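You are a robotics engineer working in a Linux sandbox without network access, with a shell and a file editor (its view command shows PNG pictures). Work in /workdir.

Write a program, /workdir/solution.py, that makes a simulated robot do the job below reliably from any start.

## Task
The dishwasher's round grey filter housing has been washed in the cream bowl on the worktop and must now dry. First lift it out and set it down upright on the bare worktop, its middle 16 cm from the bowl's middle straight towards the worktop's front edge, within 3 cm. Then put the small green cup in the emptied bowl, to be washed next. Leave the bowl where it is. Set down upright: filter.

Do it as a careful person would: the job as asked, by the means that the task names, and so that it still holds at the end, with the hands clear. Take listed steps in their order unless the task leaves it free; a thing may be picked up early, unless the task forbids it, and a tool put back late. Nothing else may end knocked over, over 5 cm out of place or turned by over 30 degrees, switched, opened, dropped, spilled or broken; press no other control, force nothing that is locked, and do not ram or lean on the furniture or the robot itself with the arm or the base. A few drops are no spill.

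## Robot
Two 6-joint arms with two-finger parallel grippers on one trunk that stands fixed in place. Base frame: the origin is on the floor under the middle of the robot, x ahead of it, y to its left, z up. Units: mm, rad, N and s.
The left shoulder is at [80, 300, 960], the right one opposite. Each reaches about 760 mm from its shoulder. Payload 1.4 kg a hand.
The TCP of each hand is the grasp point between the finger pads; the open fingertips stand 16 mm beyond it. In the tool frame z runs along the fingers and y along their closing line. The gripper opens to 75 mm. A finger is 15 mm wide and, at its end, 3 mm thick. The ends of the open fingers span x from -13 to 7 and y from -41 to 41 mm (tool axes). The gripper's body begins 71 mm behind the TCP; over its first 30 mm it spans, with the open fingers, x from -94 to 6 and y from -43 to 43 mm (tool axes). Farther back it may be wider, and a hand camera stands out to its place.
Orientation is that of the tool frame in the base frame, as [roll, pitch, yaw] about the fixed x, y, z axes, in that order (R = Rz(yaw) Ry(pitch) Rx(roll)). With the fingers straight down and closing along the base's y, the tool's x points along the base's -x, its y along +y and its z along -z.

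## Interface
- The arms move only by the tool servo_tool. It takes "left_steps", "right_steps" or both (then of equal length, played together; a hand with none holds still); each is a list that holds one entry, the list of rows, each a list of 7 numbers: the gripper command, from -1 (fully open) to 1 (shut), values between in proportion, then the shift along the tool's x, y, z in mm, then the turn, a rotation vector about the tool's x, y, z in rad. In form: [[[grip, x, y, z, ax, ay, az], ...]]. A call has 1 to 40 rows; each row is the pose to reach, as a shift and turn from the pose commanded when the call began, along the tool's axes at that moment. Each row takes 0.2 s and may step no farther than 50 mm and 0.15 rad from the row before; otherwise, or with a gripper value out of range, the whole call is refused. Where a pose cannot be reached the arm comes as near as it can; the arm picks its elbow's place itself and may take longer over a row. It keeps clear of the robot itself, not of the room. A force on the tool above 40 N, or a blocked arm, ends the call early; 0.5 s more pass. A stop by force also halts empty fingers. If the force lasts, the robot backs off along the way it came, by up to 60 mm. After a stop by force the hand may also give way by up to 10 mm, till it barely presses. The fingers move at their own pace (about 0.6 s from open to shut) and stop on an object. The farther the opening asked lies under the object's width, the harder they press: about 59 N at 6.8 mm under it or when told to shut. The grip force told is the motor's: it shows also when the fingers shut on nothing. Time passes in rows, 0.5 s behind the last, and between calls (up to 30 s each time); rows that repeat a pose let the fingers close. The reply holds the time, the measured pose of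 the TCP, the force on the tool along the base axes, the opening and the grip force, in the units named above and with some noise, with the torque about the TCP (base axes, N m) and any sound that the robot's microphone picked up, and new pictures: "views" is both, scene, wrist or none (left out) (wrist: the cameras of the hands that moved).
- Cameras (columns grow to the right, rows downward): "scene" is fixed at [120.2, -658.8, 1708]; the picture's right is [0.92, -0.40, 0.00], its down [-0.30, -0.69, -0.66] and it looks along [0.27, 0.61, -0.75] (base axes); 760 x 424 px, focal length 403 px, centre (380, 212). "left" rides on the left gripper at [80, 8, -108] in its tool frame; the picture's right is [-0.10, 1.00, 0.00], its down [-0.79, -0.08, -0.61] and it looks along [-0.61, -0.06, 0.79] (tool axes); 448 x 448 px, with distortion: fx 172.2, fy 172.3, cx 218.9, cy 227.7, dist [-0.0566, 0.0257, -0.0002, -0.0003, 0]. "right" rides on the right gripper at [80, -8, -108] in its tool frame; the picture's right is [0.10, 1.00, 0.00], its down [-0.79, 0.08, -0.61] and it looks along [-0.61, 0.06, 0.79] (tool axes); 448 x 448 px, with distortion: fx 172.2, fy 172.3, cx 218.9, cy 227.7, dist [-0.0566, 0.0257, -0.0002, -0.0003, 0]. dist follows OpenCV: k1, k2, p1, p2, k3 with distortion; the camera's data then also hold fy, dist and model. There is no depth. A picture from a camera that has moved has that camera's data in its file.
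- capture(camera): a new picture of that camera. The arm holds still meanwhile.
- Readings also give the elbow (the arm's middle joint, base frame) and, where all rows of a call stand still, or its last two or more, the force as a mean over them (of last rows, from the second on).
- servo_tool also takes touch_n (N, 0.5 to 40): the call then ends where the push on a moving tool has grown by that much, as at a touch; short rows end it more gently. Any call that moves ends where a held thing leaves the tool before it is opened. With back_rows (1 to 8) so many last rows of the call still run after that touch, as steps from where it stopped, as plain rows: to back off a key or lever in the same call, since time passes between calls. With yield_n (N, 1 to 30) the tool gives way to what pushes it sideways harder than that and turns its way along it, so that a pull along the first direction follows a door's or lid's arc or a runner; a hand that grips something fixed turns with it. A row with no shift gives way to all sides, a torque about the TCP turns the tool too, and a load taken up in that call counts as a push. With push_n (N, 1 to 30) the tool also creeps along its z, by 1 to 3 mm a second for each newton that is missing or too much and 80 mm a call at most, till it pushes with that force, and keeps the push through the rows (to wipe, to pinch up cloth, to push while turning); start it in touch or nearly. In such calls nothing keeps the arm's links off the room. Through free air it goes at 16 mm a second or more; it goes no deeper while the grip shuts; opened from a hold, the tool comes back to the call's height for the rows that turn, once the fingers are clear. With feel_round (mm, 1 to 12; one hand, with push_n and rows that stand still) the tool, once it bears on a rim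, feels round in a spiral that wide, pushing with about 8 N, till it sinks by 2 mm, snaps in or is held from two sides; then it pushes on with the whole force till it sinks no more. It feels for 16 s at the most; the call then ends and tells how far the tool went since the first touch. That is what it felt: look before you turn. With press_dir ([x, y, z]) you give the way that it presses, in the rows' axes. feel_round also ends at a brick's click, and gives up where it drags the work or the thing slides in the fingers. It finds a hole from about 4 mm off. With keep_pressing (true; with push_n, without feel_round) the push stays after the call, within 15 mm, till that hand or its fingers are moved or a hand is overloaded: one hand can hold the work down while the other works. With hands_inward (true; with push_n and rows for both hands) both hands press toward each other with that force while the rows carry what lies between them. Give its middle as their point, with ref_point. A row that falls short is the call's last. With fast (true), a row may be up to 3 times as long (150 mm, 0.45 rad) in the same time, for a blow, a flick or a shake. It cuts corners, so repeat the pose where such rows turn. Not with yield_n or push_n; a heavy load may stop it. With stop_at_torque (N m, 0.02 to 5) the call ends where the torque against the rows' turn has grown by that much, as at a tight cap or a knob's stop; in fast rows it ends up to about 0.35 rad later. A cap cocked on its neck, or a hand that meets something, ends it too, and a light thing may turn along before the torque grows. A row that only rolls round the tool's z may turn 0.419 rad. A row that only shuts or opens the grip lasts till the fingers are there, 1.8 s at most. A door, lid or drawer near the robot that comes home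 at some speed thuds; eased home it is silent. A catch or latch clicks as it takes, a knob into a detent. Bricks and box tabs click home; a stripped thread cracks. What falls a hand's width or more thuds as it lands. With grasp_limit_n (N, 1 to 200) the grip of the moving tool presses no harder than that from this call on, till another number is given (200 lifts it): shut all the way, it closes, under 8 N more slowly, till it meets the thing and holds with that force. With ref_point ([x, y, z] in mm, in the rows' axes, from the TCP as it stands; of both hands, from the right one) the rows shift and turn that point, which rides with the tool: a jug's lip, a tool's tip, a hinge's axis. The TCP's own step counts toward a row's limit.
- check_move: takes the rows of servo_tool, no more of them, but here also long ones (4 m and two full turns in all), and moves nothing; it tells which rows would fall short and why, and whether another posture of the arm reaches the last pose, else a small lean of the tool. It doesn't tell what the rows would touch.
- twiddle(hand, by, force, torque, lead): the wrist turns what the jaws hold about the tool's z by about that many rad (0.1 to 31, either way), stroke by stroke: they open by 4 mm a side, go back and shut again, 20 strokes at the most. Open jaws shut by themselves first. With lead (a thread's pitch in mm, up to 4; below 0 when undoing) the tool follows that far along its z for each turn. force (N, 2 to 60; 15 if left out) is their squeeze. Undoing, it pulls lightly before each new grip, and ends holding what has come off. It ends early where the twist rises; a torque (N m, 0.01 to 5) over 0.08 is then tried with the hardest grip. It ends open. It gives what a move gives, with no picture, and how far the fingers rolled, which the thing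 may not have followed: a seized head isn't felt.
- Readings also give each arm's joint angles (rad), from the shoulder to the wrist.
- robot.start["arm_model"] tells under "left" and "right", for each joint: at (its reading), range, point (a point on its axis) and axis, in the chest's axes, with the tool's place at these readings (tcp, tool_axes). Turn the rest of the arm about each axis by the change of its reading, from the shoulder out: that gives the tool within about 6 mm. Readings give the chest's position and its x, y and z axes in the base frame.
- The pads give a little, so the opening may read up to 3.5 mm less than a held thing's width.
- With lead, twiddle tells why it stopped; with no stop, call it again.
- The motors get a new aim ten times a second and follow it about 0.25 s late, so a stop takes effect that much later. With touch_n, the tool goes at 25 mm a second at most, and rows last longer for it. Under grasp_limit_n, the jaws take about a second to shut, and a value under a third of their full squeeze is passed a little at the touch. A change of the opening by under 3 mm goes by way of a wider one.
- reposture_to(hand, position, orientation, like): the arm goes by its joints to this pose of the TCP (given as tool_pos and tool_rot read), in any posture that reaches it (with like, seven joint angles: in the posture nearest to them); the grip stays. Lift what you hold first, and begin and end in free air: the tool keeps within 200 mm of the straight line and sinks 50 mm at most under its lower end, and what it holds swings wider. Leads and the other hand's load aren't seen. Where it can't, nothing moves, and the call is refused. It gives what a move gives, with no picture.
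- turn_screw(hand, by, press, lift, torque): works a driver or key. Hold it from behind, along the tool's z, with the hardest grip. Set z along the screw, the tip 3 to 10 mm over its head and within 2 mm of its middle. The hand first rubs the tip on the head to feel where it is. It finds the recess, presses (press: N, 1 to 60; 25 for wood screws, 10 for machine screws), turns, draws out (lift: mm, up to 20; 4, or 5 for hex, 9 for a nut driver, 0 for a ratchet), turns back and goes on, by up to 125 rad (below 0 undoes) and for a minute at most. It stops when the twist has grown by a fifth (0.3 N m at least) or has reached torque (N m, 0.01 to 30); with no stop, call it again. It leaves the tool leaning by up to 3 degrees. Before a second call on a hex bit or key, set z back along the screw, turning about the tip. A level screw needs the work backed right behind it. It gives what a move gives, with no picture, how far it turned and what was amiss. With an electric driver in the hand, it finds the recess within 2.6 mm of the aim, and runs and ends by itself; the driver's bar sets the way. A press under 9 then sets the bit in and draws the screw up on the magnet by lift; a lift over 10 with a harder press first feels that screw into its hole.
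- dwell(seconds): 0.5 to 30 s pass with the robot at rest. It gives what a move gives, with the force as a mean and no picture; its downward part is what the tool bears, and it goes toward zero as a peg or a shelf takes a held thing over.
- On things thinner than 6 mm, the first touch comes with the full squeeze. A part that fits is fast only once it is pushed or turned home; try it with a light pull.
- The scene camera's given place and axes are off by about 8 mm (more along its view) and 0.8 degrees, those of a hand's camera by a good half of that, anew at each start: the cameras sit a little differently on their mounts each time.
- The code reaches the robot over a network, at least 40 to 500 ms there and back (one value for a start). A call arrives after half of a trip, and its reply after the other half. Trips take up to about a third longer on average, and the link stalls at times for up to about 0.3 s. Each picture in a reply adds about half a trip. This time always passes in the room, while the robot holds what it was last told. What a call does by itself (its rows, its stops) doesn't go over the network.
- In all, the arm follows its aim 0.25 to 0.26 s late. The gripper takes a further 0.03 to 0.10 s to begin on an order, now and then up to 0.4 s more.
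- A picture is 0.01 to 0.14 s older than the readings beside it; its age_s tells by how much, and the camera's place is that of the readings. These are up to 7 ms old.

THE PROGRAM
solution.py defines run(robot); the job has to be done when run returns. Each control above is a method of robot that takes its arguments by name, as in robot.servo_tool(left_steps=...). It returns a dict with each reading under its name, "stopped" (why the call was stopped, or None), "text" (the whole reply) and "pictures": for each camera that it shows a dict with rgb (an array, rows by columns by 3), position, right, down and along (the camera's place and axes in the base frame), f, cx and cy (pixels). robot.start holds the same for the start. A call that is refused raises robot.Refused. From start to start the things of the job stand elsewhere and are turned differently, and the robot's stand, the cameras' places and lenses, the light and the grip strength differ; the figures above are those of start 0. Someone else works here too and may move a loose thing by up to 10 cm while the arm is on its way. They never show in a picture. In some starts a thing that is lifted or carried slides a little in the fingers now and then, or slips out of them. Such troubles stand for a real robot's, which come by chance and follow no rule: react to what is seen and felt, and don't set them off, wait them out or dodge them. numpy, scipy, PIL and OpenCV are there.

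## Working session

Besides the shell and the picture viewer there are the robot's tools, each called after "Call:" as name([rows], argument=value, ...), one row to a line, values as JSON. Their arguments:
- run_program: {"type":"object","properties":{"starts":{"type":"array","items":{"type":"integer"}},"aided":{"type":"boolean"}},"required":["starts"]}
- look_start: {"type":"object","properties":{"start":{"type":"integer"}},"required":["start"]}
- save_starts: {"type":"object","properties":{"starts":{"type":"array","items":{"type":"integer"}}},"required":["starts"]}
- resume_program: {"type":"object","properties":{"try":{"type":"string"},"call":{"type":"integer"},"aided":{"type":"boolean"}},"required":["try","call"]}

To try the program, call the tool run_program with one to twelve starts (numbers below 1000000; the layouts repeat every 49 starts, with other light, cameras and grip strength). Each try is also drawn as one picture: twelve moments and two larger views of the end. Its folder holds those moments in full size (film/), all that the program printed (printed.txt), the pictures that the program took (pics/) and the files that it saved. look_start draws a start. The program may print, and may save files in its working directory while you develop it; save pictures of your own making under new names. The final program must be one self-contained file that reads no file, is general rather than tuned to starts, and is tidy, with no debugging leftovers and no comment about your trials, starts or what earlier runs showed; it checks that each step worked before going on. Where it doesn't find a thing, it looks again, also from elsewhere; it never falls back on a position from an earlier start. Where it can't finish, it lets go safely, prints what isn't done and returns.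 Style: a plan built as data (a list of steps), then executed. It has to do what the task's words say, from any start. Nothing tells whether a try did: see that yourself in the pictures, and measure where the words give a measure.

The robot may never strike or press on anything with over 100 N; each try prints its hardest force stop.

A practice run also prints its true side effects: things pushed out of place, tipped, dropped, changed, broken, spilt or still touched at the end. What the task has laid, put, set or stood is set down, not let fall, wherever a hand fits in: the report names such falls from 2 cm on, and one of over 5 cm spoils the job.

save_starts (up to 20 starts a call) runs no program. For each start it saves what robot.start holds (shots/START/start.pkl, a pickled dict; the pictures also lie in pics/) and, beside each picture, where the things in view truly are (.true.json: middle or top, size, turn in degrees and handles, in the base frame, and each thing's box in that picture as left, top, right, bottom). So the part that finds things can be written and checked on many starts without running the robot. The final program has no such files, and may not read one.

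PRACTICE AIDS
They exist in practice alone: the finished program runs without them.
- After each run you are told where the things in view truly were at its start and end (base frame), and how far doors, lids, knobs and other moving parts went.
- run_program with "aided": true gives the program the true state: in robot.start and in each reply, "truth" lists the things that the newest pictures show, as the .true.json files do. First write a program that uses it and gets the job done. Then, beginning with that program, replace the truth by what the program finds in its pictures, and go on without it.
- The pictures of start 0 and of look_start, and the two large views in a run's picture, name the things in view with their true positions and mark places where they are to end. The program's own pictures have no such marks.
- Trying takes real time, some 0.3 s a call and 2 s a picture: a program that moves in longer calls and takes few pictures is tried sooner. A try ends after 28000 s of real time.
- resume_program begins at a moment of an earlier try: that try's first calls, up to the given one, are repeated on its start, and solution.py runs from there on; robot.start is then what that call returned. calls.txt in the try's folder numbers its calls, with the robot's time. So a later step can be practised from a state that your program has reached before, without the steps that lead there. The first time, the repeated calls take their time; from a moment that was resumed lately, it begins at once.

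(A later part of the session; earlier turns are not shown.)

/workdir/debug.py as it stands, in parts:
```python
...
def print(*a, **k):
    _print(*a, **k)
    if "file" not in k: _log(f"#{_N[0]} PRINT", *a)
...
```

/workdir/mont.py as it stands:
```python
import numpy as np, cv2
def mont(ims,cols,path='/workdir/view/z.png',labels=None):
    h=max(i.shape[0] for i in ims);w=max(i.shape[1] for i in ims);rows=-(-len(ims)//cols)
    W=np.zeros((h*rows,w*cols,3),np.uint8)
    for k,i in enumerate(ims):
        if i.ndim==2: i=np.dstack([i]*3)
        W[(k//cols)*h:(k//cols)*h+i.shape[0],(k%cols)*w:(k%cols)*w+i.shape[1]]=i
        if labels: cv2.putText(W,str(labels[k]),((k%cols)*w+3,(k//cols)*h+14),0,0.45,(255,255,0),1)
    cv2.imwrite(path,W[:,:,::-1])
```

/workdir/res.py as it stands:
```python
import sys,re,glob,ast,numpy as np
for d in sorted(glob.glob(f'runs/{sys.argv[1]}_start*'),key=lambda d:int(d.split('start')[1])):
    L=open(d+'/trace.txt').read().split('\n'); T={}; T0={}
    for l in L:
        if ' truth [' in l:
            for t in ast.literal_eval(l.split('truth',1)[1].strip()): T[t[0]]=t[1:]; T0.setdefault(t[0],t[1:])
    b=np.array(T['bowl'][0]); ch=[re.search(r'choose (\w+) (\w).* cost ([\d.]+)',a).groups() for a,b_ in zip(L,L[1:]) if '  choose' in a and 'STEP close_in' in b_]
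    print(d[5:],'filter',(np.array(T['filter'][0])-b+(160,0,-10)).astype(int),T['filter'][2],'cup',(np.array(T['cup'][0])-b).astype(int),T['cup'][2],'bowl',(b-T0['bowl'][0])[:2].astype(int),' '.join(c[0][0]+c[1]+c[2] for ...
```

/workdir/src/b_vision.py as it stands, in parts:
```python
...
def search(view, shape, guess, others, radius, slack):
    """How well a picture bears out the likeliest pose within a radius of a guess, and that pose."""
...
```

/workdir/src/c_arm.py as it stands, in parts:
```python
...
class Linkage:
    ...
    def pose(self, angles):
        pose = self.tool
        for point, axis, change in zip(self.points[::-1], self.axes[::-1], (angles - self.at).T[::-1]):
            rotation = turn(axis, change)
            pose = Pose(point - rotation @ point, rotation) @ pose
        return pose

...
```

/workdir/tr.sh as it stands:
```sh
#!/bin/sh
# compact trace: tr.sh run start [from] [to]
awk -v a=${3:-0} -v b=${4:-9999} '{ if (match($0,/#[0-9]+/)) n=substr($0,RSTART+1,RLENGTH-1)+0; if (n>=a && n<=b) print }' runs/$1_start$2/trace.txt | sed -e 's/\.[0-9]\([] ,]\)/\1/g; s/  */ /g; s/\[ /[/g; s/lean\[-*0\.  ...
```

Call:
run_program(starts=[22,23,24,25,26,27,28,29,30,31,32,34], aided=true)

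```text
start 22: the program ran to its end; ended at 137 s after 77 calls; force stops 0; side effects: none; picture: runs/020_start22/film.png
truly, at the start (base frame, mm): dishwasher filter middle [620.0, 165.0, 968.0], turned -90.0 degrees; kitchen unit worktop top [689.0, 383.0, 910.0], turned -90.0 degrees; used espresso cup middle [483.0, -70.0, 938.0], turned -101.0 degrees; used cereal bowl middle [620.0, 165.0, 944.0], turned -90.0 degrees; dishwasher start button middle [349.0, -170.0, 828.0], slid to -0.0 (shut 0.0, open 3.0); dishwasher program button middle [349.0, -50.0, 828.0], slid to -0.0 (shut 0.0, open 3.0)
truly, at the end (base frame, mm): dishwasher filter middle [465.0, 163.0, 954.0], turned -99.0 degrees; kitchen unit worktop top [689.0, 383.0, 910.0], turned -90.0 degrees; used espresso cup middle [635.0, 150.0, 946.0], turned -78.0 degrees; used cereal bowl middle [620.0, 165.0, 944.0], turned -90.0 degrees
truly, parts that move: dishwasher start button slides from 0 (shut) to 3 (open) mm: -0 at the start, -0 to -0 on the way, -0 at the end; dishwasher program button slides from 0 (shut) to 3 (open) mm: -0 at the start, -0 to -0 on the way, -0 at the end
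Done.

start 23: the program ran to its end; ended at 128 s after 79 calls; force stops 0; side effects: none; picture: runs/020_start23/film.png
truly, at the start (base frame, mm): dishwasher filter middle [575.0, 100.0, 968.0], turned -90.0 degrees; kitchen unit worktop top [689.0, 233.0, 910.0], turned -90.0 degrees; used espresso cup middle [477.0, -211.0, 938.0], turned 69.0 degrees; used cereal bowl middle [575.0, 100.0, 944.0], turned -90.0 degrees; dishwasher start button middle [349.0, -320.0, 828.0], slid to -0.0 (shut 0.0, open 3.0); dishwasher program button middle [349.0, -200.0, 828.0], slid to -0.0 (shut 0.0, open 3.0); dishwasher power button middle [349.0, 10.0, 828.0], slid to -0.0 (shut 0.0, open 3.0)
truly, at the end (base frame, mm): dishwasher filter middle [421.0, 100.0, 954.0], turned -102.0 degrees; kitchen unit worktop top [689.0, 233.0, 910.0], turned -90.0 degrees; used espresso cup middle [578.0, 118.0, 946.0], turned 91.0 degrees; used cereal bowl middle [575.0, 100.0, 944.0], turned -90.0 degrees; dishwasher start button middle [349.0, -320.0, 828.0], slid to -0.0 (shut 0.0, open 3.0)
truly, parts that move: dishwasher start button slides from 0 (shut) to 3 (open) mm: -0 at the start, -0 to -0 on the way, -0 at the end; dishwasher program button slides from 0 (shut) to 3 (open) mm: -0 at the start, -0 to -0 on the way, -0 at the end; dishwasher power button slides from 0 (shut) to 3 (open) mm: -0 at the start, -0 to -0 on the way, -0 at the end
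Done.

start 24: the program ran to its end; ended at 137 s after 78 calls; force stops 0; side effects: none; picture: runs/020_start24/film.png
truly, at the start (base frame, mm): dishwasher filter middle [620.0, -36.0, 968.0], turned -90.0 degrees; kitchen unit worktop top [689.0, 183.0, 910.0], turned -90.0 degrees; used espresso cup middle [558.0, -208.0, 938.0], turned 163.0 degrees; used cereal bowl middle [620.0, -36.0, 944.0], turned -90.0 degrees; dishwasher start button middle [349.0, -370.0, 828.0], slid to -0.0 (shut 0.0, open 3.0); dishwasher program button middle [349.0, -250.0, 828.0], slid to -0.0 (shut 0.0, open 3.0); dishwasher power button middle [349.0, -40.0, 828.0], slid to -0.0 (shut 0.0, open 3.0); used mug middle [500.0, 652.0, 957.0], turned -90.0 degrees; cutlery drawer middle [601.0, 454.0, 751.0], slid to 0.0 (shut 0.0, open 420.0)
truly, at the end (base frame, mm): dishwasher filter middle [462.0, -32.0, 954.0], turned -79.0 degrees; kitchen unit worktop top [689.0, 183.0, 910.0], turned -90.0 degrees; used espresso cup middle [613.0, -34.0, 946.0], turned -173.0 degrees; used cereal bowl middle [620.0, -36.0, 944.0], turned -90.0 degrees; dishwasher start button middle [349.0, -370.0, 828.0], slid to -0.0 (shut 0.0, open 3.0); dishwasher program button middle [349.0, -250.0, 828.0], slid to -0.0 (shut 0.0, open 3.0); used mug middle [500.0, 652.0, 957.0], turned -90.0 degrees
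truly, parts that move: dishwasher start button slides from 0 (shut) to 3 (open) mm: -0 at the start, -0 to -0 on the way, -0 at the end; dishwasher program button slides from 0 (shut) to 3 (open) mm: -0 at the start, -0 to -0 on the way, -0 at the end; dishwasher power button slides from 0 (shut) to 3 (open) mm: -0 at the start, -0 to -0 on the way, -0 at the end; cutlery drawer slides from 0 (shut) to 420 (open) mm: 0 at the start, 0 to 0 on the way, 0 at the end
Done.

start 25: the program ran to its end; ended at 171 s after 91 calls; force stops 0; side effects: none; picture: runs/020_start25/film.png
truly, at the start (base frame, mm): dishwasher filter middle [568.0, 150.0, 968.0], turned -90.0 degrees; kitchen unit worktop top [689.0, 283.0, 910.0], turned -90.0 degrees; used espresso cup middle [403.0, -156.0, 938.0], turned -156.0 degrees; used cereal bowl middle [568.0, 150.0, 944.0], turned -90.0 degrees; dishwasher start button middle [349.0, -270.0, 828.0], slid to -0.0 (shut 0.0, open 3.0); dishwasher power button middle [349.0, 60.0, 828.0], slid to -0.0 (shut 0.0, open 3.0); dishwasher program button middle [349.0, -150.0, 828.0], slid to -0.0 (shut 0.0, open 3.0)
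truly, at the end (base frame, mm): dishwasher filter middle [413.0, 152.0, 954.0], turned -102.0 degrees; kitchen unit worktop top [689.0, 283.0, 910.0], turned -90.0 degrees; used espresso cup middle [564.0, 149.0, 946.0], turned -94.0 degrees; used cereal bowl middle [568.0, 150.0, 944.0], turned -90.0 degrees; dishwasher start button middle [349.0, -270.0, 828.0], slid to -0.0 (shut 0.0, open 3.0); used mug middle [500.0, 752.0, 957.0], turned -90.0 degrees
truly, parts that move: dishwasher start button slides from 0 (shut) to 3 (open) mm: -0 at the start, -0 to -0 on the way, -0 at the end; dishwasher power button slides from 0 (shut) to 3 (open) mm: -0 at the start, -0 to -0 on the way, -0 at the end; dishwasher program button slides from 0 (shut) to 3 (open) mm: -0 at the start, -0 to -0 on the way, -0 at the end
Setback: the cup has been moved
Done.

start 26: the program ran to its end; ended at 145 s after 79 calls; force stops 0; side effects: none; picture: runs/020_start26/film.png
truly, at the start (base frame, mm): dishwasher filter middle [584.0, 150.0, 968.0], turned -90.0 degrees; kitchen unit worktop top [739.0, 283.0, 910.0], turned -90.0 degrees; used espresso cup middle [543.0, -149.0, 938.0], turned 15.0 degrees; used cereal bowl middle [584.0, 150.0, 944.0], turned -90.0 degrees; dishwasher start button middle [399.0, -270.0, 828.0], slid to -0.0 (shut 0.0, open 3.0); dishwasher program button middle [399.0, -150.0, 828.0], slid to -0.0 (shut 0.0, open 3.0); dishwasher power button middle [399.0, 60.0, 828.0], slid to -0.0 (shut 0.0, open 3.0); used teaspoon middle [715.0, -210.0, 917.0], turned -82.0 degrees; cutlery drawer middle [651.0, 554.0, 751.0], slid to 0.0 (shut 0.0, open 420.0)
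truly, at the end (base frame, mm): dishwasher filter middle [429.0, 148.0, 954.0], turned -106.0 degrees; kitchen unit worktop top [739.0, 283.0, 910.0], turned -90.0 degrees; used espresso cup middle [598.0, 147.0, 946.0], turned 4.0 degrees; used cereal bowl middle [584.0, 150.0, 944.0], turned -90.0 degrees; dishwasher start button middle [399.0, -270.0, 828.0], slid to -0.0 (shut 0.0, open 3.0)
truly, parts that move: dishwasher start button slides from 0 (shut) to 3 (open) mm: -0 at the start, -0 to -0 on the way, -0 at the end; dishwasher program button slides from 0 (shut) to 3 (open) mm: -0 at the start, -0 to -0 on the way, -0 at the end; dishwasher power button slides from 0 (shut) to 3 (open) mm: -0 at the start, -0 to -0 on the way, -0 at the end; cutlery drawer slides from 0 (shut) to 420 (open) mm: 0 at the start, 0 to 0 on the way, 0 at the end
Done.

start 27: the program ran to its end; ended at 140 s after 82 calls; force stops 0; side effects: none; picture: runs/020_start27/film.png
truly, at the start (base frame, mm): dishwasher filter middle [620.0, 63.0, 968.0], turned -90.0 degrees; used espresso cup middle [532.0, -113.0, 938.0], turned 57.0 degrees; used cereal bowl middle [620.0, 63.0, 944.0], turned -90.0 degrees; dishwasher start button middle [349.0, -270.0, 828.0], slid to -0.0 (shut 0.0, open 3.0); dishwasher power button middle [349.0, 60.0, 828.0], slid to -0.0 (shut 0.0, open 3.0); dishwasher program button middle [349.0, -150.0, 828.0], slid to -0.0 (shut 0.0, open 3.0); tall beer glass middle [685.0, -440.0, 1032.0], turned -90.0 degrees
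truly, at the end (base frame, mm): dishwasher filter middle [462.0, 56.0, 954.0], turned -100.0 degrees; used espresso cup middle [631.0, 81.0, 946.0], turned 79.0 degrees; used cereal bowl middle [620.0, 63.0, 944.0], turned -90.0 degrees; dishwasher start button middle [349.0, -270.0, 828.0], slid to -0.0 (shut 0.0, open 3.0)
truly, parts that move: dishwasher start button slides from 0 (shut) to 3 (open) mm: -0 at the start, -0 to -0 on the way, -0 at the end; dishwasher power button slides from 0 (shut) to 3 (open) mm: -0 at the start, -0 to -0 on the way, -0 at the end; dishwasher program button slides from 0 (shut) to 3 (open) mm: -0 at the start, -0 to -0 on the way, -0 at the end
Done.

start 28: the program ran to its end; ended at 125 s after 74 calls; force stops 0; side effects: none; picture: runs/020_start28/film.png
truly, at the start (base frame, mm): dishwasher filter middle [670.0, 136.0, 968.0], turned -90.0 degrees; kitchen unit worktop top [739.0, 233.0, 910.0], turned -90.0 degrees; used espresso cup middle [435.0, -162.0, 938.0], turned -92.0 degrees; used cereal bowl middle [670.0, 136.0, 944.0], turned -90.0 degrees; dishwasher start button middle [399.0, -320.0, 828.0], slid to -0.0 (shut 0.0, open 3.0); dishwasher power button middle [399.0, 10.0, 828.0], slid to -0.0 (shut 0.0, open 3.0); used teaspoon middle [715.0, -260.0, 917.0], turned -82.0 degrees; cutlery drawer middle [651.0, 504.0, 751.0], slid to 0.0 (shut 0.0, open 420.0)
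truly, at the end (base frame, mm): dishwasher filter middle [513.0, 132.0, 954.0], turned -91.0 degrees; kitchen unit worktop top [739.0, 233.0, 910.0], turned -90.0 degrees; used espresso cup middle [675.0, 124.0, 946.0], turned -64.0 degrees; used cereal bowl middle [670.0, 136.0, 944.0], turned -90.0 degrees; dishwasher start button middle [399.0, -320.0, 828.0], slid to -0.0 (shut 0.0, open 3.0)
truly, parts that move: dishwasher start button slides from 0 (shut) to 3 (open) mm: -0 at the start, -0 to -0 on the way, -0 at the end; dishwasher power button slides from 0 (shut) to 3 (open) mm: -0 at the start, -0 to -0 on the way, -0 at the end; cutlery drawer slides from 0 (shut) to 420 (open) mm: 0 at the start, 0 to 0 on the way, 0 at the end
Done.

start 29: the program ran to its end; ended at 134 s after 79 calls; force stops 0; side effects: none; picture: runs/020_start29/film.png
truly, at the start (base frame, mm): dishwasher filter middle [626.0, 200.0, 968.0], turned -90.0 degrees; kitchen unit worktop top [739.0, 333.0, 910.0], turned -90.0 degrees; used espresso cup middle [501.0, -205.0, 938.0], turned 34.0 degrees; used cereal bowl middle [626.0, 200.0, 944.0], turned -90.0 degrees; dishwasher power button middle [399.0, 110.0, 828.0], slid to -0.0 (shut 0.0, open 3.0); dishwasher program button middle [399.0, -100.0, 828.0], slid to -0.0 (shut 0.0, open 3.0); used teaspoon middle [715.0, -160.0, 917.0], turned -82.0 degrees; kitchen unit cupboard door middle [429.0, -502.0, 510.0], turned to 0.0 degrees (shut 0.0, open 94.0)
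truly, at the end (base frame, mm): dishwasher filter middle [471.0, 199.0, 954.0], turned -100.0 degrees; kitchen unit worktop top [739.0, 333.0, 910.0], turned -90.0 degrees; used espresso cup middle [636.0, 211.0, 946.0], turned 12.0 degrees; used cereal bowl middle [626.0, 200.0, 944.0], turned -90.0 degrees; dishwasher start button middle [399.0, -220.0, 828.0], slid to -0.0 (shut 0.0, open 3.0)
truly, parts that move: dishwasher power button slides from 0 (shut) to 3 (open) mm: -0 at the start, -0 to -0 on the way, -0 at the end; dishwasher program button slides from 0 (shut) to 3 (open) mm: -0 at the start, -0 to -0 on the way, -0 at the end; kitchen unit cupboard door turns from 0 (shut) to 94 (open) degrees: 0 at the start, 0 to 0 on the way, 0 at the end; dishwasher start button slides from 0 (shut) to 3 (open) mm: -0 at the start, -0 to -0 on the way, -0 at the end
Done.

start 30: the program ran to its end; ended at 161 s after 82 calls; force stops 0; side effects: none; picture: runs/020_start30/film.png
truly, at the start (base frame, mm): dishwasher filter middle [620.0, 116.0, 968.0], turned -90.0 degrees; used espresso cup middle [478.0, -152.0, 938.0], turned 147.0 degrees; used cereal bowl middle [620.0, 116.0, 944.0], turned -90.0 degrees; dishwasher start button middle [349.0, -270.0, 828.0], slid to -0.0 (shut 0.0, open 3.0); dishwasher power button middle [349.0, 60.0, 828.0], slid to -0.0 (shut 0.0, open 3.0); dishwasher program button middle [349.0, -150.0, 828.0], slid to -0.0 (shut 0.0, open 3.0); tall beer glass middle [685.0, -440.0, 1032.0], turned -90.0 degrees
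truly, at the end (base frame, mm): dishwasher filter middle [463.0, 113.0, 954.0], turned -108.0 degrees; kitchen unit worktop top [689.0, 283.0, 910.0], turned -90.0 degrees; used espresso cup middle [614.0, 119.0, 946.0], turned 162.0 degrees; used cereal bowl middle [620.0, 116.0, 944.0], turned -90.0 degrees; dishwasher start button middle [349.0, -270.0, 828.0], slid to -0.0 (shut 0.0, open 3.0); used mug middle [500.0, 752.0, 957.0], turned -90.0 degrees
truly, parts that move: dishwasher start button slides from 0 (shut) to 3 (open) mm: -0 at the start, -0 to -0 on the way, -0 at the end; dishwasher power button slides from 0 (shut) to 3 (open) mm: -0 at the start, -0 to -0 on the way, -0 at the end; dishwasher program button slides from 0 (shut) to 3 (open) mm: -0 at the start, -0 to -0 on the way, -0 at the end
Done.

start 31: the program ran to its end; ended at 135 s after 78 calls; force stops 0; side effects: none; picture: runs/020_start31/film.png
truly, at the start (base frame, mm): dishwasher filter middle [670.0, 178.0, 968.0], turned -90.0 degrees; kitchen unit worktop top [739.0, 233.0, 910.0], turned -90.0 degrees; used espresso cup middle [432.0, -87.0, 938.0], turned -9.0 degrees; used cereal bowl middle [670.0, 178.0, 944.0], turned -90.0 degrees; dishwasher start button middle [399.0, -320.0, 828.0], slid to -0.0 (shut 0.0, open 3.0); dishwasher power button middle [399.0, 10.0, 828.0], slid to -0.0 (shut 0.0, open 3.0); used teaspoon middle [715.0, -260.0, 917.0], turned -82.0 degrees; cutlery drawer middle [651.0, 504.0, 751.0], slid to 0.0 (shut 0.0, open 420.0)
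truly, at the end (base frame, mm): dishwasher filter middle [515.0, 174.0, 954.0], turned -101.0 degrees; kitchen unit worktop top [739.0, 233.0, 910.0], turned -90.0 degrees; used espresso cup middle [685.0, 176.0, 946.0], turned -3.0 degrees; used cereal bowl middle [670.0, 178.0, 944.0], turned -90.0 degrees; dishwasher start button middle [399.0, -320.0, 828.0], slid to -0.0 (shut 0.0, open 3.0)
truly, parts that move: dishwasher start button slides from 0 (shut) to 3 (open) mm: -0 at the start, -0 to -0 on the way, -0 at the end; dishwasher power button slides from 0 (shut) to 3 (open) mm: -0 at the start, -0 to -0 on the way, -0 at the end; cutlery drawer slides from 0 (shut) to 420 (open) mm: 0 at the start, 0 to 0 on the way, 0 at the end; dishwasher program button slides from 0 (shut) to 3 (open) mm: -0 at the start, -0 to -0 on the way, -0 at the end
Done.

start 32: the program ran to its end; ended at 201 s after 119 calls; force stops 0; side effects: none; picture: runs/020_start32/film.png
truly, at the start (base frame, mm): dishwasher filter middle [670.0, 138.0, 968.0], turned -90.0 degrees; kitchen unit worktop top [739.0, 333.0, 910.0], turned -90.0 degrees; used espresso cup middle [502.0, -314.0, 938.0], turned -134.0 degrees; used cereal bowl middle [670.0, 138.0, 944.0], turned -90.0 degrees; dishwasher start button middle [399.0, -220.0, 828.0], slid to -0.0 (shut 0.0, open 3.0); dishwasher power button middle [399.0, 110.0, 828.0], slid to -0.0 (shut 0.0, open 3.0); dishwasher program button middle [399.0, -100.0, 828.0], slid to -0.0 (shut 0.0, open 3.0); used teaspoon middle [715.0, -160.0, 917.0], turned -82.0 degrees; kitchen unit cupboard door middle [429.0, -502.0, 510.0], turned to 0.0 degrees (shut 0.0, open 94.0)
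truly, at the end (base frame, mm): dishwasher filter middle [515.0, 133.0, 954.0], turned -90.0 degrees; kitchen unit worktop top [739.0, 333.0, 910.0], turned -90.0 degrees; used espresso cup middle [675.0, 129.0, 946.0], turned -79.0 degrees; used cereal bowl middle [670.0, 138.0, 944.0], turned -90.0 degrees; dishwasher start button middle [399.0, -220.0, 828.0], slid to -0.0 (shut 0.0, open 3.0)
truly, parts that move: dishwasher start button slides from 0 (shut) to 3 (open) mm: -0 at the start, -0 to -0 on the way, -0 at the end; dishwasher power button slides from 0 (shut) to 3 (open) mm: -0 at the start, -0 to -0 on the way, -0 at the end; dishwasher program button slides from 0 (shut) to 3 (open) mm: -0 at the start, -0 to -0 on the way, -0 at the end; kitchen unit cupboard door turns from 0 (shut) to 94 (open) degrees: 0 at the start, 0 to 0 on the way, 0 at the end
Done.

start 34: the program ran to its end; ended at 148 s after 84 calls; force stops 0; side effects: none; picture: runs/020_start34/film.png
truly, at the start (base frame, mm): dishwasher filter middle [620.0, 150.0, 968.0], turned -90.0 degrees; kitchen unit worktop top [689.0, 383.0, 910.0], turned -90.0 degrees; used espresso cup middle [402.0, -117.0, 938.0], turned -61.0 degrees; used cereal bowl middle [620.0, 150.0, 944.0], turned -90.0 degrees; dishwasher power button middle [349.0, 160.0, 828.0], slid to -0.0 (shut 0.0, open 3.0); dishwasher start button middle [349.0, -170.0, 828.0], slid to -0.0 (shut 0.0, open 3.0); dishwasher program button middle [349.0, -50.0, 828.0], slid to -0.0 (shut 0.0, open 3.0); detergent tablet middle [657.0, -482.0, 921.0], turned -90.0 degrees; detergent tablet middle [670.0, -440.0, 921.0], turned -90.0 degrees
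truly, at the end (base frame, mm): dishwasher filter middle [459.0, 147.0, 954.0], turned -97.0 degrees; kitchen unit worktop top [689.0, 383.0, 910.0], turned -90.0 degrees; used espresso cup middle [630.0, 137.0, 946.0], turned -58.0 degrees; used cereal bowl middle [620.0, 150.0, 944.0], turned -90.0 degrees
truly, parts that move: dishwasher power button slides from 0 (shut) to 3 (open) mm: -0 at the start, -0 to -0 on the way, -0 at the end; dishwasher start button slides from 0 (shut) to 3 (open) mm: -0 at the start, -0 to -0 on the way, -0 at the end; dishwasher program button slides from 0 (shut) to 3 (open) mm: -0 at the start, -0 to -0 on the way, -0 at the end
Done.
```

```bash
cd /workdir; python res.py 020; ./tr.sh 019 0 | grep -e truth -e 'choose [cf]' -e '!!' -e SURVEY -e fallen -e 'sight' -e PRINT -e 'in bowl' | sed -e "s/, ('cup'[^)]*)//; s/'cup': .*//" | awk '/truth/{k=$0; sub(/.*truth/,"",k); if(k==last) next; last=k} {print}' | cut -c1-170 | head -70
```

```text
020_start22 filter [ 5 -2  0] 0 cup [ 15 -15   2] 0 bowl [0 0] fl0.07 cl0.36
020_start23 filter [6 0 0] 0 cup [ 3 18  2] 0 bowl [0 0] fl0.07 cr0.79
020_start24 filter [2 4 0] 0 cup [-7  2  2] 0 bowl [0 0] fr0.13 cr0.50
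020_start25 filter [5 2 0] 0 cup [-4 -1  2] 0 bowl [0 0] fl0.07 cl0.35 cl0.77
020_start26 filter [ 5 -2  0] 0 cup [14 -3  2] 0 bowl [0 0] fl0.07 cl0.79
020_start27 filter [ 2 -7  0] 0 cup [11 18  2] 0 bowl [0 0] fl0.11 cr1.23
020_start28 filter [ 3 -4  0] 0 cup [  5 -12   2] 0 bowl [0 0] fl0.12 cl0.49
020_start29 filter [ 5 -1  0] 0 cup [10 11  2] 0 bowl [0 0] fl0.07 cl1.52
020_start30 filter [ 3 -3  0] 0 cup [-6  3  2] 0 bowl [0 0] fl0.08 cl0.49
020_start31 filter [ 5 -4  0] 0 cup [15 -2  2] 0 bowl [0 0] fl0.09 cl0.56
020_start32 filter [ 5 -5  0] 0 cup [ 5 -9  2] 0 bowl [0 0] fl0.12 cr1.13 cl0.65
020_start34 filter [-1 -3  0] 0 cup [ 10 -13   2] 0 bowl [0 0] fl0.08
 #3 truth [('filter', [585, 50, 968], -90, 0), ('bowl', [585, 50, 944], -90, 0)]
#5 SURVEY {'bowl': '[607 37 910. ]  yaw0', 'filter': '[608 38. 924. ]  yaw-91', 
 choose filter left cost 0.12 az-28 t48 r48 -> az-37 t48 r173 place [447 37 910. ]  yaw-100
 #9 in bowl fit 0.82
 #9 sight filter moved False shift [16 8 -22] twist [-8 0 -0. ] [608. 38 924] lean[-3 -2] yaw-87
 choose filter left cost 0.12 az-26 t52 r51 -> az-47 t48 r152 place [447 37 910. ]  yaw-110
 #12 in bowl fit 0.80
 #12 sight filter moved False shift [19 9 -21. ] twist [-8 0 -0. ] [608. 38 924] lean[-5. -3] yaw-87
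 #14 in bowl fit 0.83
 #14 sight filter moved False shift [21 7 -19] twist [-8 0 0. ] [607 38 924] lean[-5 -2] yaw-87
#22 PRINT Setback: practice tip
 #29 truth [('filter', [518, 42, 1022], -89, 0), ('bowl', [585, 50, 944], -90, 0)]
#31 SURVEY {'bowl': '[608 37 910. ]  yaw0', 'filter': '[614 41. 924. ]  yaw26', 
 choose filter left cost 0.17 az-8 t51 r36 -> az-34 t51 r148 place [448 37 910. ]  yaw0
 #35 fallen filter fit 0.44 [655 -0 954] lean[-60 -38] yaw-151
 #35 in bowl fit 0.34
 #35 sight filter moved False shift [45 4 -41] twist [-12 4 0] [655 -0 954] lean[-60 -38] yaw-151
 choose filter left cost 0.29 az-16 t44 r43 -> az-40 t44 r138 place [448 37 910. ]  yaw80
 #38 fallen filter fit 0.46 [613 28 926] lean[6 10. ] yaw77
 #38 in bowl fit 0.36
 #38 sight filter moved False shift [55 7 -39] twist [-4 5 0] [613 28 926] lean[6 10. ] yaw77
 choose filter left cost 0.55 az-24 t39 r20 -> az-43 t51 r202 place [448 37 910. ]  yaw60
 #41 fallen filter fit 0.29 [578 -36 968] lean[-94 2] yaw154
 #41 in bowl fit 0.19
 #41 sight filter moved False shift [20 6 -15] twist [-4 2 0] [578 -36 968] lean[-94 2] yaw154
#41 PRINT Setback: no hand can take the filter to its place
#49 SURVEY {'bowl': '[607 37. 910. ]  yaw0', 'filter': '[614 39 924. ]  yaw88', 
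 choose filter left cost 0.12 az-29 t48 r52 -> az-47 t48 r176 place [447 37. 910. ]  yaw70
 #53 fallen filter fit 0.25 [597 42 927] lean[1 19] yaw92
 #53 in bowl fit 0.19
 #53 sight filter moved False shift [9 0 -17] twist [-2 -0 0] [614 39 923] lean[-0 -0] yaw95
 choose filter left cost 0.14 az-22 t49 r35 -> az-37 t48 r164 place [447 37. 910. ]  yaw80
 #58 truth [('filter', [515, 42, 1022], -89, 1), ('bowl', [584, 50, 945], -90, 1)]
 #58 fallen filter fit 0.25 [596 68 936] lean[43 25] yaw24
 #58 in bowl fit 0.21
 #58 sight filter moved False shift [16 -3 -23] twist [-1. -1 0] [614 38 923] lean[-0 -0] yaw86
 #62 truth [('filter', [509, 46, 1010], -88, 16), ('bowl', [572, 50, 953], -90, 19)]
 #62 fallen filter fit 0.32 [591 17. 953] lean[-35 -59] yaw-132
 #62 in bowl fit 0.22
 #62 sight filter moved True shift [21 -5 -48] twist [1 3 0] [591 17. 953] lean[-35 -59] yaw-132
#62 PRINT Setback: the filter has been moved
 #65 !! None ['clock: 202.3', 'heard: thud, thud']
 #68 truth [('filter', [367, -76, 44], 101, 0), ('bowl', [584, 50, 944], -90, 0)]
 #68 fallen filter fit 0.46 [610 99 948. ] lean[71 46] yaw30
 #73 fallen filter fit 0.46 [446 -61 952] lean[-43 78] yaw119
#78 SURVEY {'bowl': '[607 37 910. ]  yaw0', 
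 choose filter left cost 0.12 az-29 t50 r37 -> az-36 t50 r152 place [447 37 910. ]  yaw-40
 #82 fallen filter fit 0.22 [639 75 953] lean[35. -63] yaw-75
 #82 in bowl fit 0.14
 #82 sight filter moved False shift [20 -5 -15] twist [-2 3 0] [606 37 923] lean[0 0] yaw-74
 choose filter left cost 0.09 az-43 t48 r47 -> az-39 t48 r169 place [447 37 910. ]  yaw-70
 #85 fallen filter fit 0.23 [606 -2 951] lean[-68 1] yaw-118
 #85 in bowl fit 0.15
 #85 sight filter moved False shift [-6. 4 -13] twist [-1 -1 0] [607 35 923] lean[-0 0] yaw-146
 choose filter left cost 0.29 az-30 t48 r23 -> az-33 t48 r150 place [447 37 910. ]  yaw-150
 #88 fallen filter fit 0.21 [601 44 927] lean[-17 10] yaw145
 #88 in bowl fit 0.17
 #88 sight filter moved False shift [24 -5 -7] twist [-3 4 0] [609 37 923] lean[-1 0] yaw146
 choose filter left cost 0.09 az-35 t51 r55 -> az-40 t50 r171 place [447 37 910. ]  yaw140
 #91 fallen filter fit 0.26 [629. 20 964] lean[-78 -45] yaw-152
 #91 in bowl fit 0.16
 #91 sight filter moved False shift [20 -1 -14] twist [-4. 3 0] [629. 20 964] lean[-78 -45] yaw-152
 choose filter left cost 1.81 az-68 t37 r45 -> az-30 t54 r180 place [447 37 910. ]  yaw130
#91 PRINT Setback: the filter isn't found twice in one place
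 #97 fallen filter fit 0.40 [615 98 947] lean[73 42] yaw27
 #102 fallen filter fit 0.45 [514 -24 949] lean[38 -77] yaw-67
 #103 fallen filter fit 0.26 [588 164 957] lean[87 7] yaw3
 #103 fallen filter fit 0.42 [822 400. 949] lean[82 34] yaw22
 #104 fallen filter fit 0.33 [703 -114 964] lean[-76 -38] yaw-152
 #104 fallen filter fit 0.27 [801 4. 943] lean[72 45] yaw26
```

View /workdir/runs/019_start0/fits.jpg

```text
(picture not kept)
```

```bash
cd /workdir; cat > flt.sh <<'EOF'
#!/bin/sh
./tr.sh $1 $2 $3 $4 | grep -e truth -e 'choose [cf]' -e '!!' -e SURVEY -e fallen -e 'sight' -e PRINT -e 'in bowl' -e 'in hand' | sed -e "s/, ('cup'[^)]*)//; s/'cup': .*//; s/the commanded pose.*//" | awk '/truth/{k=$0; sub(/.*truth/,"",k); if(k==last) next; last=k} {print}' | cut -c1-150
EOF
chmod +x flt.sh; ./flt.sh 019 19 20 60; echo; ./flt.sh 019 3 20 80
```

```text
#23 PRINT Setback: practice tip
 #30 truth [('filter', [625, 36, 963], -105, 79), ('bowl', [620, 38, 944], -90, 0)]
#32 SURVEY {'bowl': '[636 29 910. ]  yaw0', 'filter': '[625 20 924. ]  yaw-6', 
 choose filter left cost 0.10 az-26 t54 r42 -> az-30 t54 r163 place [476 29 910. ]  yaw-10
 #36 fallen filter fit 0.89 [603 43 952] lean[30 71] yaw22
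 #36 in bowl fit 0.79
 #36 sight filter moved False shift [27 -9 5. ] twist [-2 1 0. ] [603 43 952] lean[30 71] yaw22
#36 PRINT Setback: no hand can take the filter to its place
#44 SURVEY {'bowl': '[637 29 910. ]  yaw0', 'filter': '[625 19 924. ]  yaw-6', 
 choose filter left cost 0.07 az-22 t53 r52 -> az-36 t53 r169 place [477 29 910. ]  yaw-20
 #48 fallen filter fit 0.76 [606 43 953] lean[31 73] yaw70
 #48 in bowl fit 0.66
 #48 sight filter moved False shift [30 -8 3] twist [-2 2 0. ] [606 43 953] lean[31 73] yaw70
#48 PRINT Setback: no hand can take the filter to its place
#56 SURVEY {'bowl': '[636 29 910. ]  yaw0', 'filter': '[624 19 924. ]  yaw63', 
 choose filter left cost 0.10 az-41 t46 r61 -> az-44 t46 r179 place [476 29 910. ]  yaw60
 #60 fallen filter fit 0.62 [602 45 953] lean[32 71] yaw106
 #60 in bowl fit 0.52
 #60 sight filter moved False shift [9 -14 -15] twist [-2. 0 -0. ] [602 45 953] lean[32 71] yaw106
#60 PRINT Setback: no hand can take the filter to its place

#23 PRINT Setback: practice tip
 #30 truth [('filter', [559, 153, 1022], -90, 0), ('bowl', [620, 159, 944], -90, 0)]
#32 SURVEY {'bowl': '[633 163 910. ]  yaw0', 'filter': '[642 143 924. ]  yaw-89', 
 choose filter left cost 0.11 az-13 t46 r46 -> az-24 t46 r192 place [473 163 910. ]  yaw-100
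 #36 fallen filter fit 0.56 [569 157 984] lean[65 74] yaw-24
 #36 in bowl fit 0.46
 #36 sight filter moved False shift [23 18 -8] twist [0 5 0] [569 157 984] lean[65 74] yaw-24
#36 PRINT Setback: no hand can take the filter to its place
#44 SURVEY {'bowl': '[634 163 910. ]  yaw0', 'filter': '[641 142 924. ]  yaw-89', 
 choose filter left cost 0.08 az-29 t44 r70 -> az-30 t44 r210 place [474 163 910. ]  yaw-90
 #48 truth [('filter', [476, -4, 950], -42, 87), ('bowl', [620, 159, 944], -90, 0)]
 #48 fallen filter fit 0.20 [679 163 966] lean[40 -79] yaw-63
 #48 in bowl fit 0.11
 #48 sight filter moved False shift [18 17 -19] twist [-0 1 0] [642 144 924] lean[-0 0. ] yaw-142
 choose filter left cost 0.15 az-7 t45 r37 -> az-15 t45 r175 place [474 163 910. ]  yaw-150
 #51 fallen filter fit 0.22 [631 153 925] lean[12 16] yaw-15
 #51 in bowl fit 0.12
 #51 sight filter moved False shift [21 7 -18] twist [2 5 0] [631 153 925] lean[12 16] yaw-15
#51 PRINT Setback: no hand can take the filter to its place
 #57 fallen filter fit 0.44 [488 3 952. ] lean[-78 46] yaw148
 #57 fallen filter fit 0.95 [510 35 952] lean[68 -52] yaw-42
#59 SURVEY {'bowl': '[631. 164 910. ]  yaw0', 'filter': '[510 35 952] lean[68 -52] yaw-42', 
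 choose filter right cost 0.49 az48 t35 r147 -> az46 t51 r36 place [471. 164 910. ]  yaw80
 #63 sight filter moved False shift [12 6 4] twist [-0. 0. -0.] [508 37 952] lean[71 -48] yaw-40
 choose filter right cost 0.46 az56 t35 r149 -> az46 t51 r50 place [471. 164 910. ]  yaw80
 #66 sight filter moved False shift [14 4 6] twist [-0. 0. -0.] [508. 37 952. ] lean[71 -47] yaw-40
 #70 sight filter moved False shift [14 2 6] twist [-0. 0. -0.] [507 37 952] lean[71 -47] yaw-39
 #76 truth [('filter', [446, 158, 1003], 76, 7), ('bowl', [620, 159, 944], -90, 0)]
 #76 in hand [19. 23 26] planned [20 22 26] turn [0. -0 0] [466 165 970] lean[5 -2] yaw80
```

```bash
cd /workdir; python -c "
import cv2,numpy as np
a=cv2.imread('runs/019_start19/fits.jpg')[:600];b=cv2.imread('runs/019_start3/fits.jpg')[:600]
cv2.imwrite('view/a.jpg',cv2.resize(np.vstack([a,b]),None,fx=.75,fy=.75,interpolation=cv2.INTER_AREA))"; cat dev.py
```

```text
import pickle, json, glob, time, os
for f in sorted(glob.glob('/workdir/src/*.py')): exec(compile(open(f).read(),f,'exec'))
from mont import mont
from kin import truth, start
np.set_printoptions(precision=1,suppress=True,linewidth=200)
deg=np.degrees
def overlay(view,things,size=260,pad=12,zoomto=0):
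    d=Drawing(view,[things[zoomto]],margin=pad); c=(d.low+d.high)//2; h=int(max(d.high-d.low))//2+1
    k=size/(2*h)
    M=np.array([[k,0,-(c[0]-h)*k],[0,k,-(c[1]-h)*k]])
    im=cv2.warpAffine((255*(view.rgb/255)**0.75).astype(np.uint8),M,(size,size),flags=cv2.INTER_CUBIC)
    for i,t in enumerate(things):
        d=Drawing(view,[t]+things[:i]+things[i+1:],scale=3)
        at=d.edges(1)[0]
        for x,y in np.round((at-(c-h))*k).astype(int):
            if 0<=x<size and 0<=y<size: im[y,x]=[(255,0,0),(255,255,0),(255,0,255)][{'bowl':0,'filter':1}.get(t[0].name,2)]
    return im
def true_poses(T):
    out={}
    for n,sh in (('used cereal bowl',BOWL),('dishwasher filter',FILTER),('used espresso cup',CUP)):
        if n in T:
            t=T[n]; out[sh.name]=standing(*t['centre'][:2],t['centre'][2]-sh.height/2,rad(t['yaw']))
    return out
```

View /workdir/view/a.jpg

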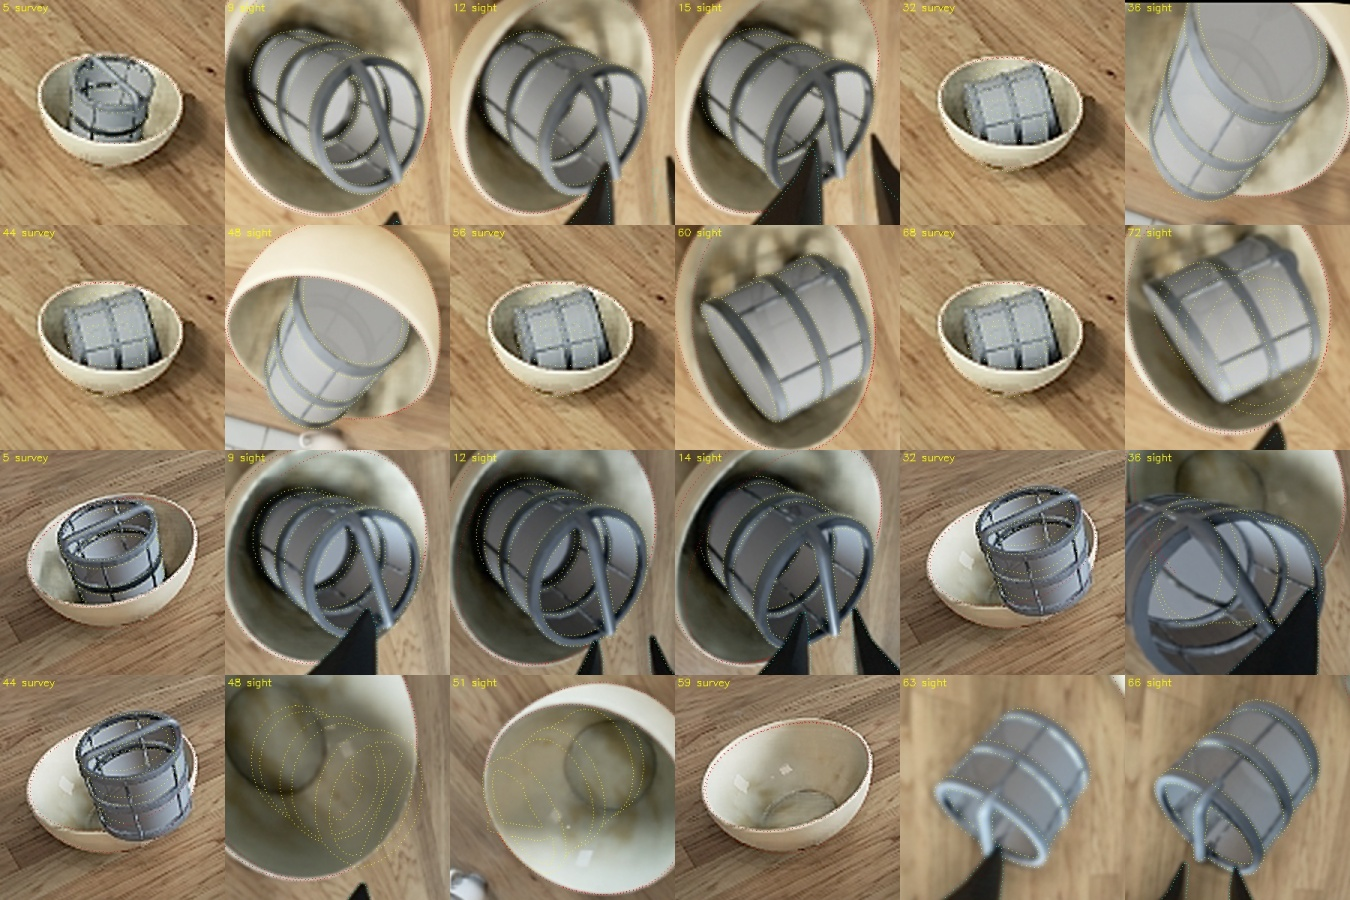

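```bash
cd /workdir; cat > fits.py <<'EOF'
import sys,re,glob,numpy as np,collections
D=collections.defaultdict(list)
for r in sys.argv[1:]:
  for d in glob.glob(f'runs/{r}_start*'):
    step='survey'
    for l in open(d+'/trace.txt'):
        if 'STEP' in l: step=l.split()[2]
        m=re.search(r'search (\w+) r(\d+) fit ([\d.]+)',l)
        if m:
            k='survey' if int(m[2]) in (130,420) and step in('survey','let_go','free_hand') else step
            if m[2]=='20' and step in('survey','let_go','free_hand'): k='seated'
            D[k,m[1],m[2]].append((float(m[3]),d.split('start')[1]))
        m=re.search(r'in bowl fit ([\d.]+)',l)
        if m: D['inbowl','',''].append((float(m[1]),d.split('start')[1]))
for k,v in sorted(D.items()):
    v.sort(); print(k,len(v),'med',v[len(v)//2][0],' '.join(f'{a}@{b}' for a,b in v[:7]))
EOF
python fits.py 017 020
```

```text
('bring', 'bowl', '130') 6 med 0.52 0.36@39 0.45@15 0.51@36 0.52@20 0.52@28 0.54@33
('bring', 'bowl', '45') 22 med 0.71 0.36@39 0.51@15 0.52@20 0.52@36 0.54@33 0.6@28 0.61@26
('close_in', 'bowl', '130') 4 med 0.59 0.51@20 0.58@36 0.59@36 0.6@20
('close_in', 'bowl', '20') 50 med 0.78 0.51@20 0.57@36 0.59@20 0.59@36 0.61@28 0.61@28 0.63@23
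('close_in', 'cup', '130') 16 med 0.54 0.11@14 0.2@14 0.25@14 0.26@14 0.29@14 0.3@14 0.34@14
('close_in', 'cup', '20') 81 med 0.79 0.11@16 0.2@14 0.21@14 0.23@25 0.25@14 0.26@14 0.29@14
('inbowl', '', '') 74 med 0.75 0.54@20 0.54@20 0.56@33 0.57@36 0.58@19 0.58@36 0.6@19
('let_go', 'cup', '40') 27 med 0.6 0.0@33 0.0@36 0.0@39 0.0@9 0.02@20 0.08@15 0.11@27
('let_go', 'filter', '40') 24 med 0.9 0.73@20 0.77@33 0.79@18 0.79@21 0.81@19 0.82@36 0.83@34
('look_from_above', 'bowl', '130') 3 med 0.53 0.47@20 0.53@28 0.59@36
('look_from_above', 'bowl', '45') 24 med 0.76 0.47@20 0.53@28 0.59@36 0.62@19 0.65@23 0.69@27 0.72@14
('look_from_above', 'cup', '130') 7 med 0.53 0.07@14 0.24@14 0.25@14 0.53@14 0.58@14 0.59@14 0.82@34
('look_from_above', 'cup', '45') 46 med 0.81 0.07@14 0.25@14 0.3@14 0.54@14 0.56@34 0.58@14 0.59@14
('seated', 'cup', '20') 22 med 0.59 0.44@20 0.44@36 0.45@15 0.51@27 0.52@33 0.53@24 0.54@18
('seated', 'filter', '20') 24 med 0.88 0.39@36 0.61@23 0.67@20 0.68@16 0.72@17 0.76@28 0.77@9
('survey', 'bowl', '130') 132 med 0.73 0.4@36 0.4@36 0.41@36 0.5@20 0.52@28 0.53@28 0.53@31
('survey', 'bowl', '420') 48 med 0.85 0.14@20 0.26@28 0.56@36 0.6@36 0.66@31 0.7@20 0.7@28
('survey', 'cup', '130') 44 med 0.83 0.1@14 0.33@14 0.36@14 0.39@14 0.39@14 0.42@14 0.53@36
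('survey', 'cup', '420') 27 med 0.82 0.1@36 0.19@36 0.26@36 0.59@19 0.62@14 0.74@28 0.74@31
('survey', 'filter', '130') 66 med 0.98 0.9@33 0.92@33 0.93@28 0.94@33 0.95@28 0.96@19 0.96@21
```

```bash
cd /workdir; ./tr.sh 017 36 0 14 | grep -v ' t[0-9]' | cut -c1-170; ls runs/017_start36/pics | head -20 | tr '\n' ' '; python -c "
import cv2,numpy as np,glob
ims=[]
for r,s in (('017',36),('017',20),('020',28),('017',14)):
    f=sorted(glob.glob(f'runs/{r}_start{s}/pics/*scene.png'))[1]; ims.append(cv2.imread(f))
cv2.imwrite('view/a.jpg',np.vstack([np.hstack(ims[:2]),np.hstack(ims[2:])]),[1,92])"
```

```text
 #3 truth [('filter', [670, 140, 968], -90, 0), ('cup', [432, -199, 938], 45, 0), ('bowl', [670, 140, 944], -90, 0)]
 #3 search bowl r420 fit 0.56 d[129 119 7] [679 150 917] lean[1. -0] yaw-0
 #3 search bowl r420 fit 0.60 d[129 120 5] [680 151 915] lean[1. -0] yaw-0
 #3 search filter r20 fit 0.39 d[-0 1 3] [679 152 927] lean[0 0. ] yaw-90
 #3 search cup r420 fit 0.26 d[469 315 0. ] [1019 345 910. ] lean[-0 0. ] yaw-109
 #3 fallen cup fit 0.26 [454 -200 926] lean[4 -65] yaw152
 #6 truth [('filter', [670, 140, 968], -90, 0), ('cup', [432, -199, 938], 45, 0), ('bowl', [670, 140, 944], -90, 0)]
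 #6 search cup r420 fit 0.19 d[470 315 -0] [1020 345 909] lean[-0 0] yaw-127
 #6 fallen cup fit 0.26 [409 -214 926] lean[-34 57] yaw73
 #7 truth [('filter', [670, 140, 968], -90, 0), ('cup', [432, -199, 938], 45, 0), ('bowl', [670, 140, 944], -90, 0)]
 #7 mount 0.31 [-2 1 2]
 #7 search cup r420 fit 0.10 d[-1 5 3] [549. 35 913] lean[0 -0] yaw-35
 #7 fallen cup fit 0.11 [301 323 934] lean[59. -37] yaw142
 #8 truth [('filter', [670, 140, 968], -90, 0), ('cup', [432, -199, 938], 45, 0), ('bowl', [670, 140, 944], -90, 0)]
 #8 mount 0.32 [8 -2 -3]
 #8 search cup r420 fit 0.86 d[-125 -233 -13] [423 -204 896] lean[-1 1] yaw-154
#12 SURVEY {'bowl': '[680 151 910. ]  yaw0', 'filter': '[680 151 924. ]  yaw-90', 'cup': '[423 -204 910. ]  yaw-154'}
#12 STEP choose
#12 STEP look_from_above
000_left.json 000_left.png 000_right.json 000_right.png 000_scene.json 000_scene.png 003_scene.json 003_scene.png 007_scene.json 007_scene.png 008_left.json 008_left.png 009_right.json 009_right.png 020_left.json 020_left.png 025_left.json 025_left.png 028_left.json 028_left.png 
```

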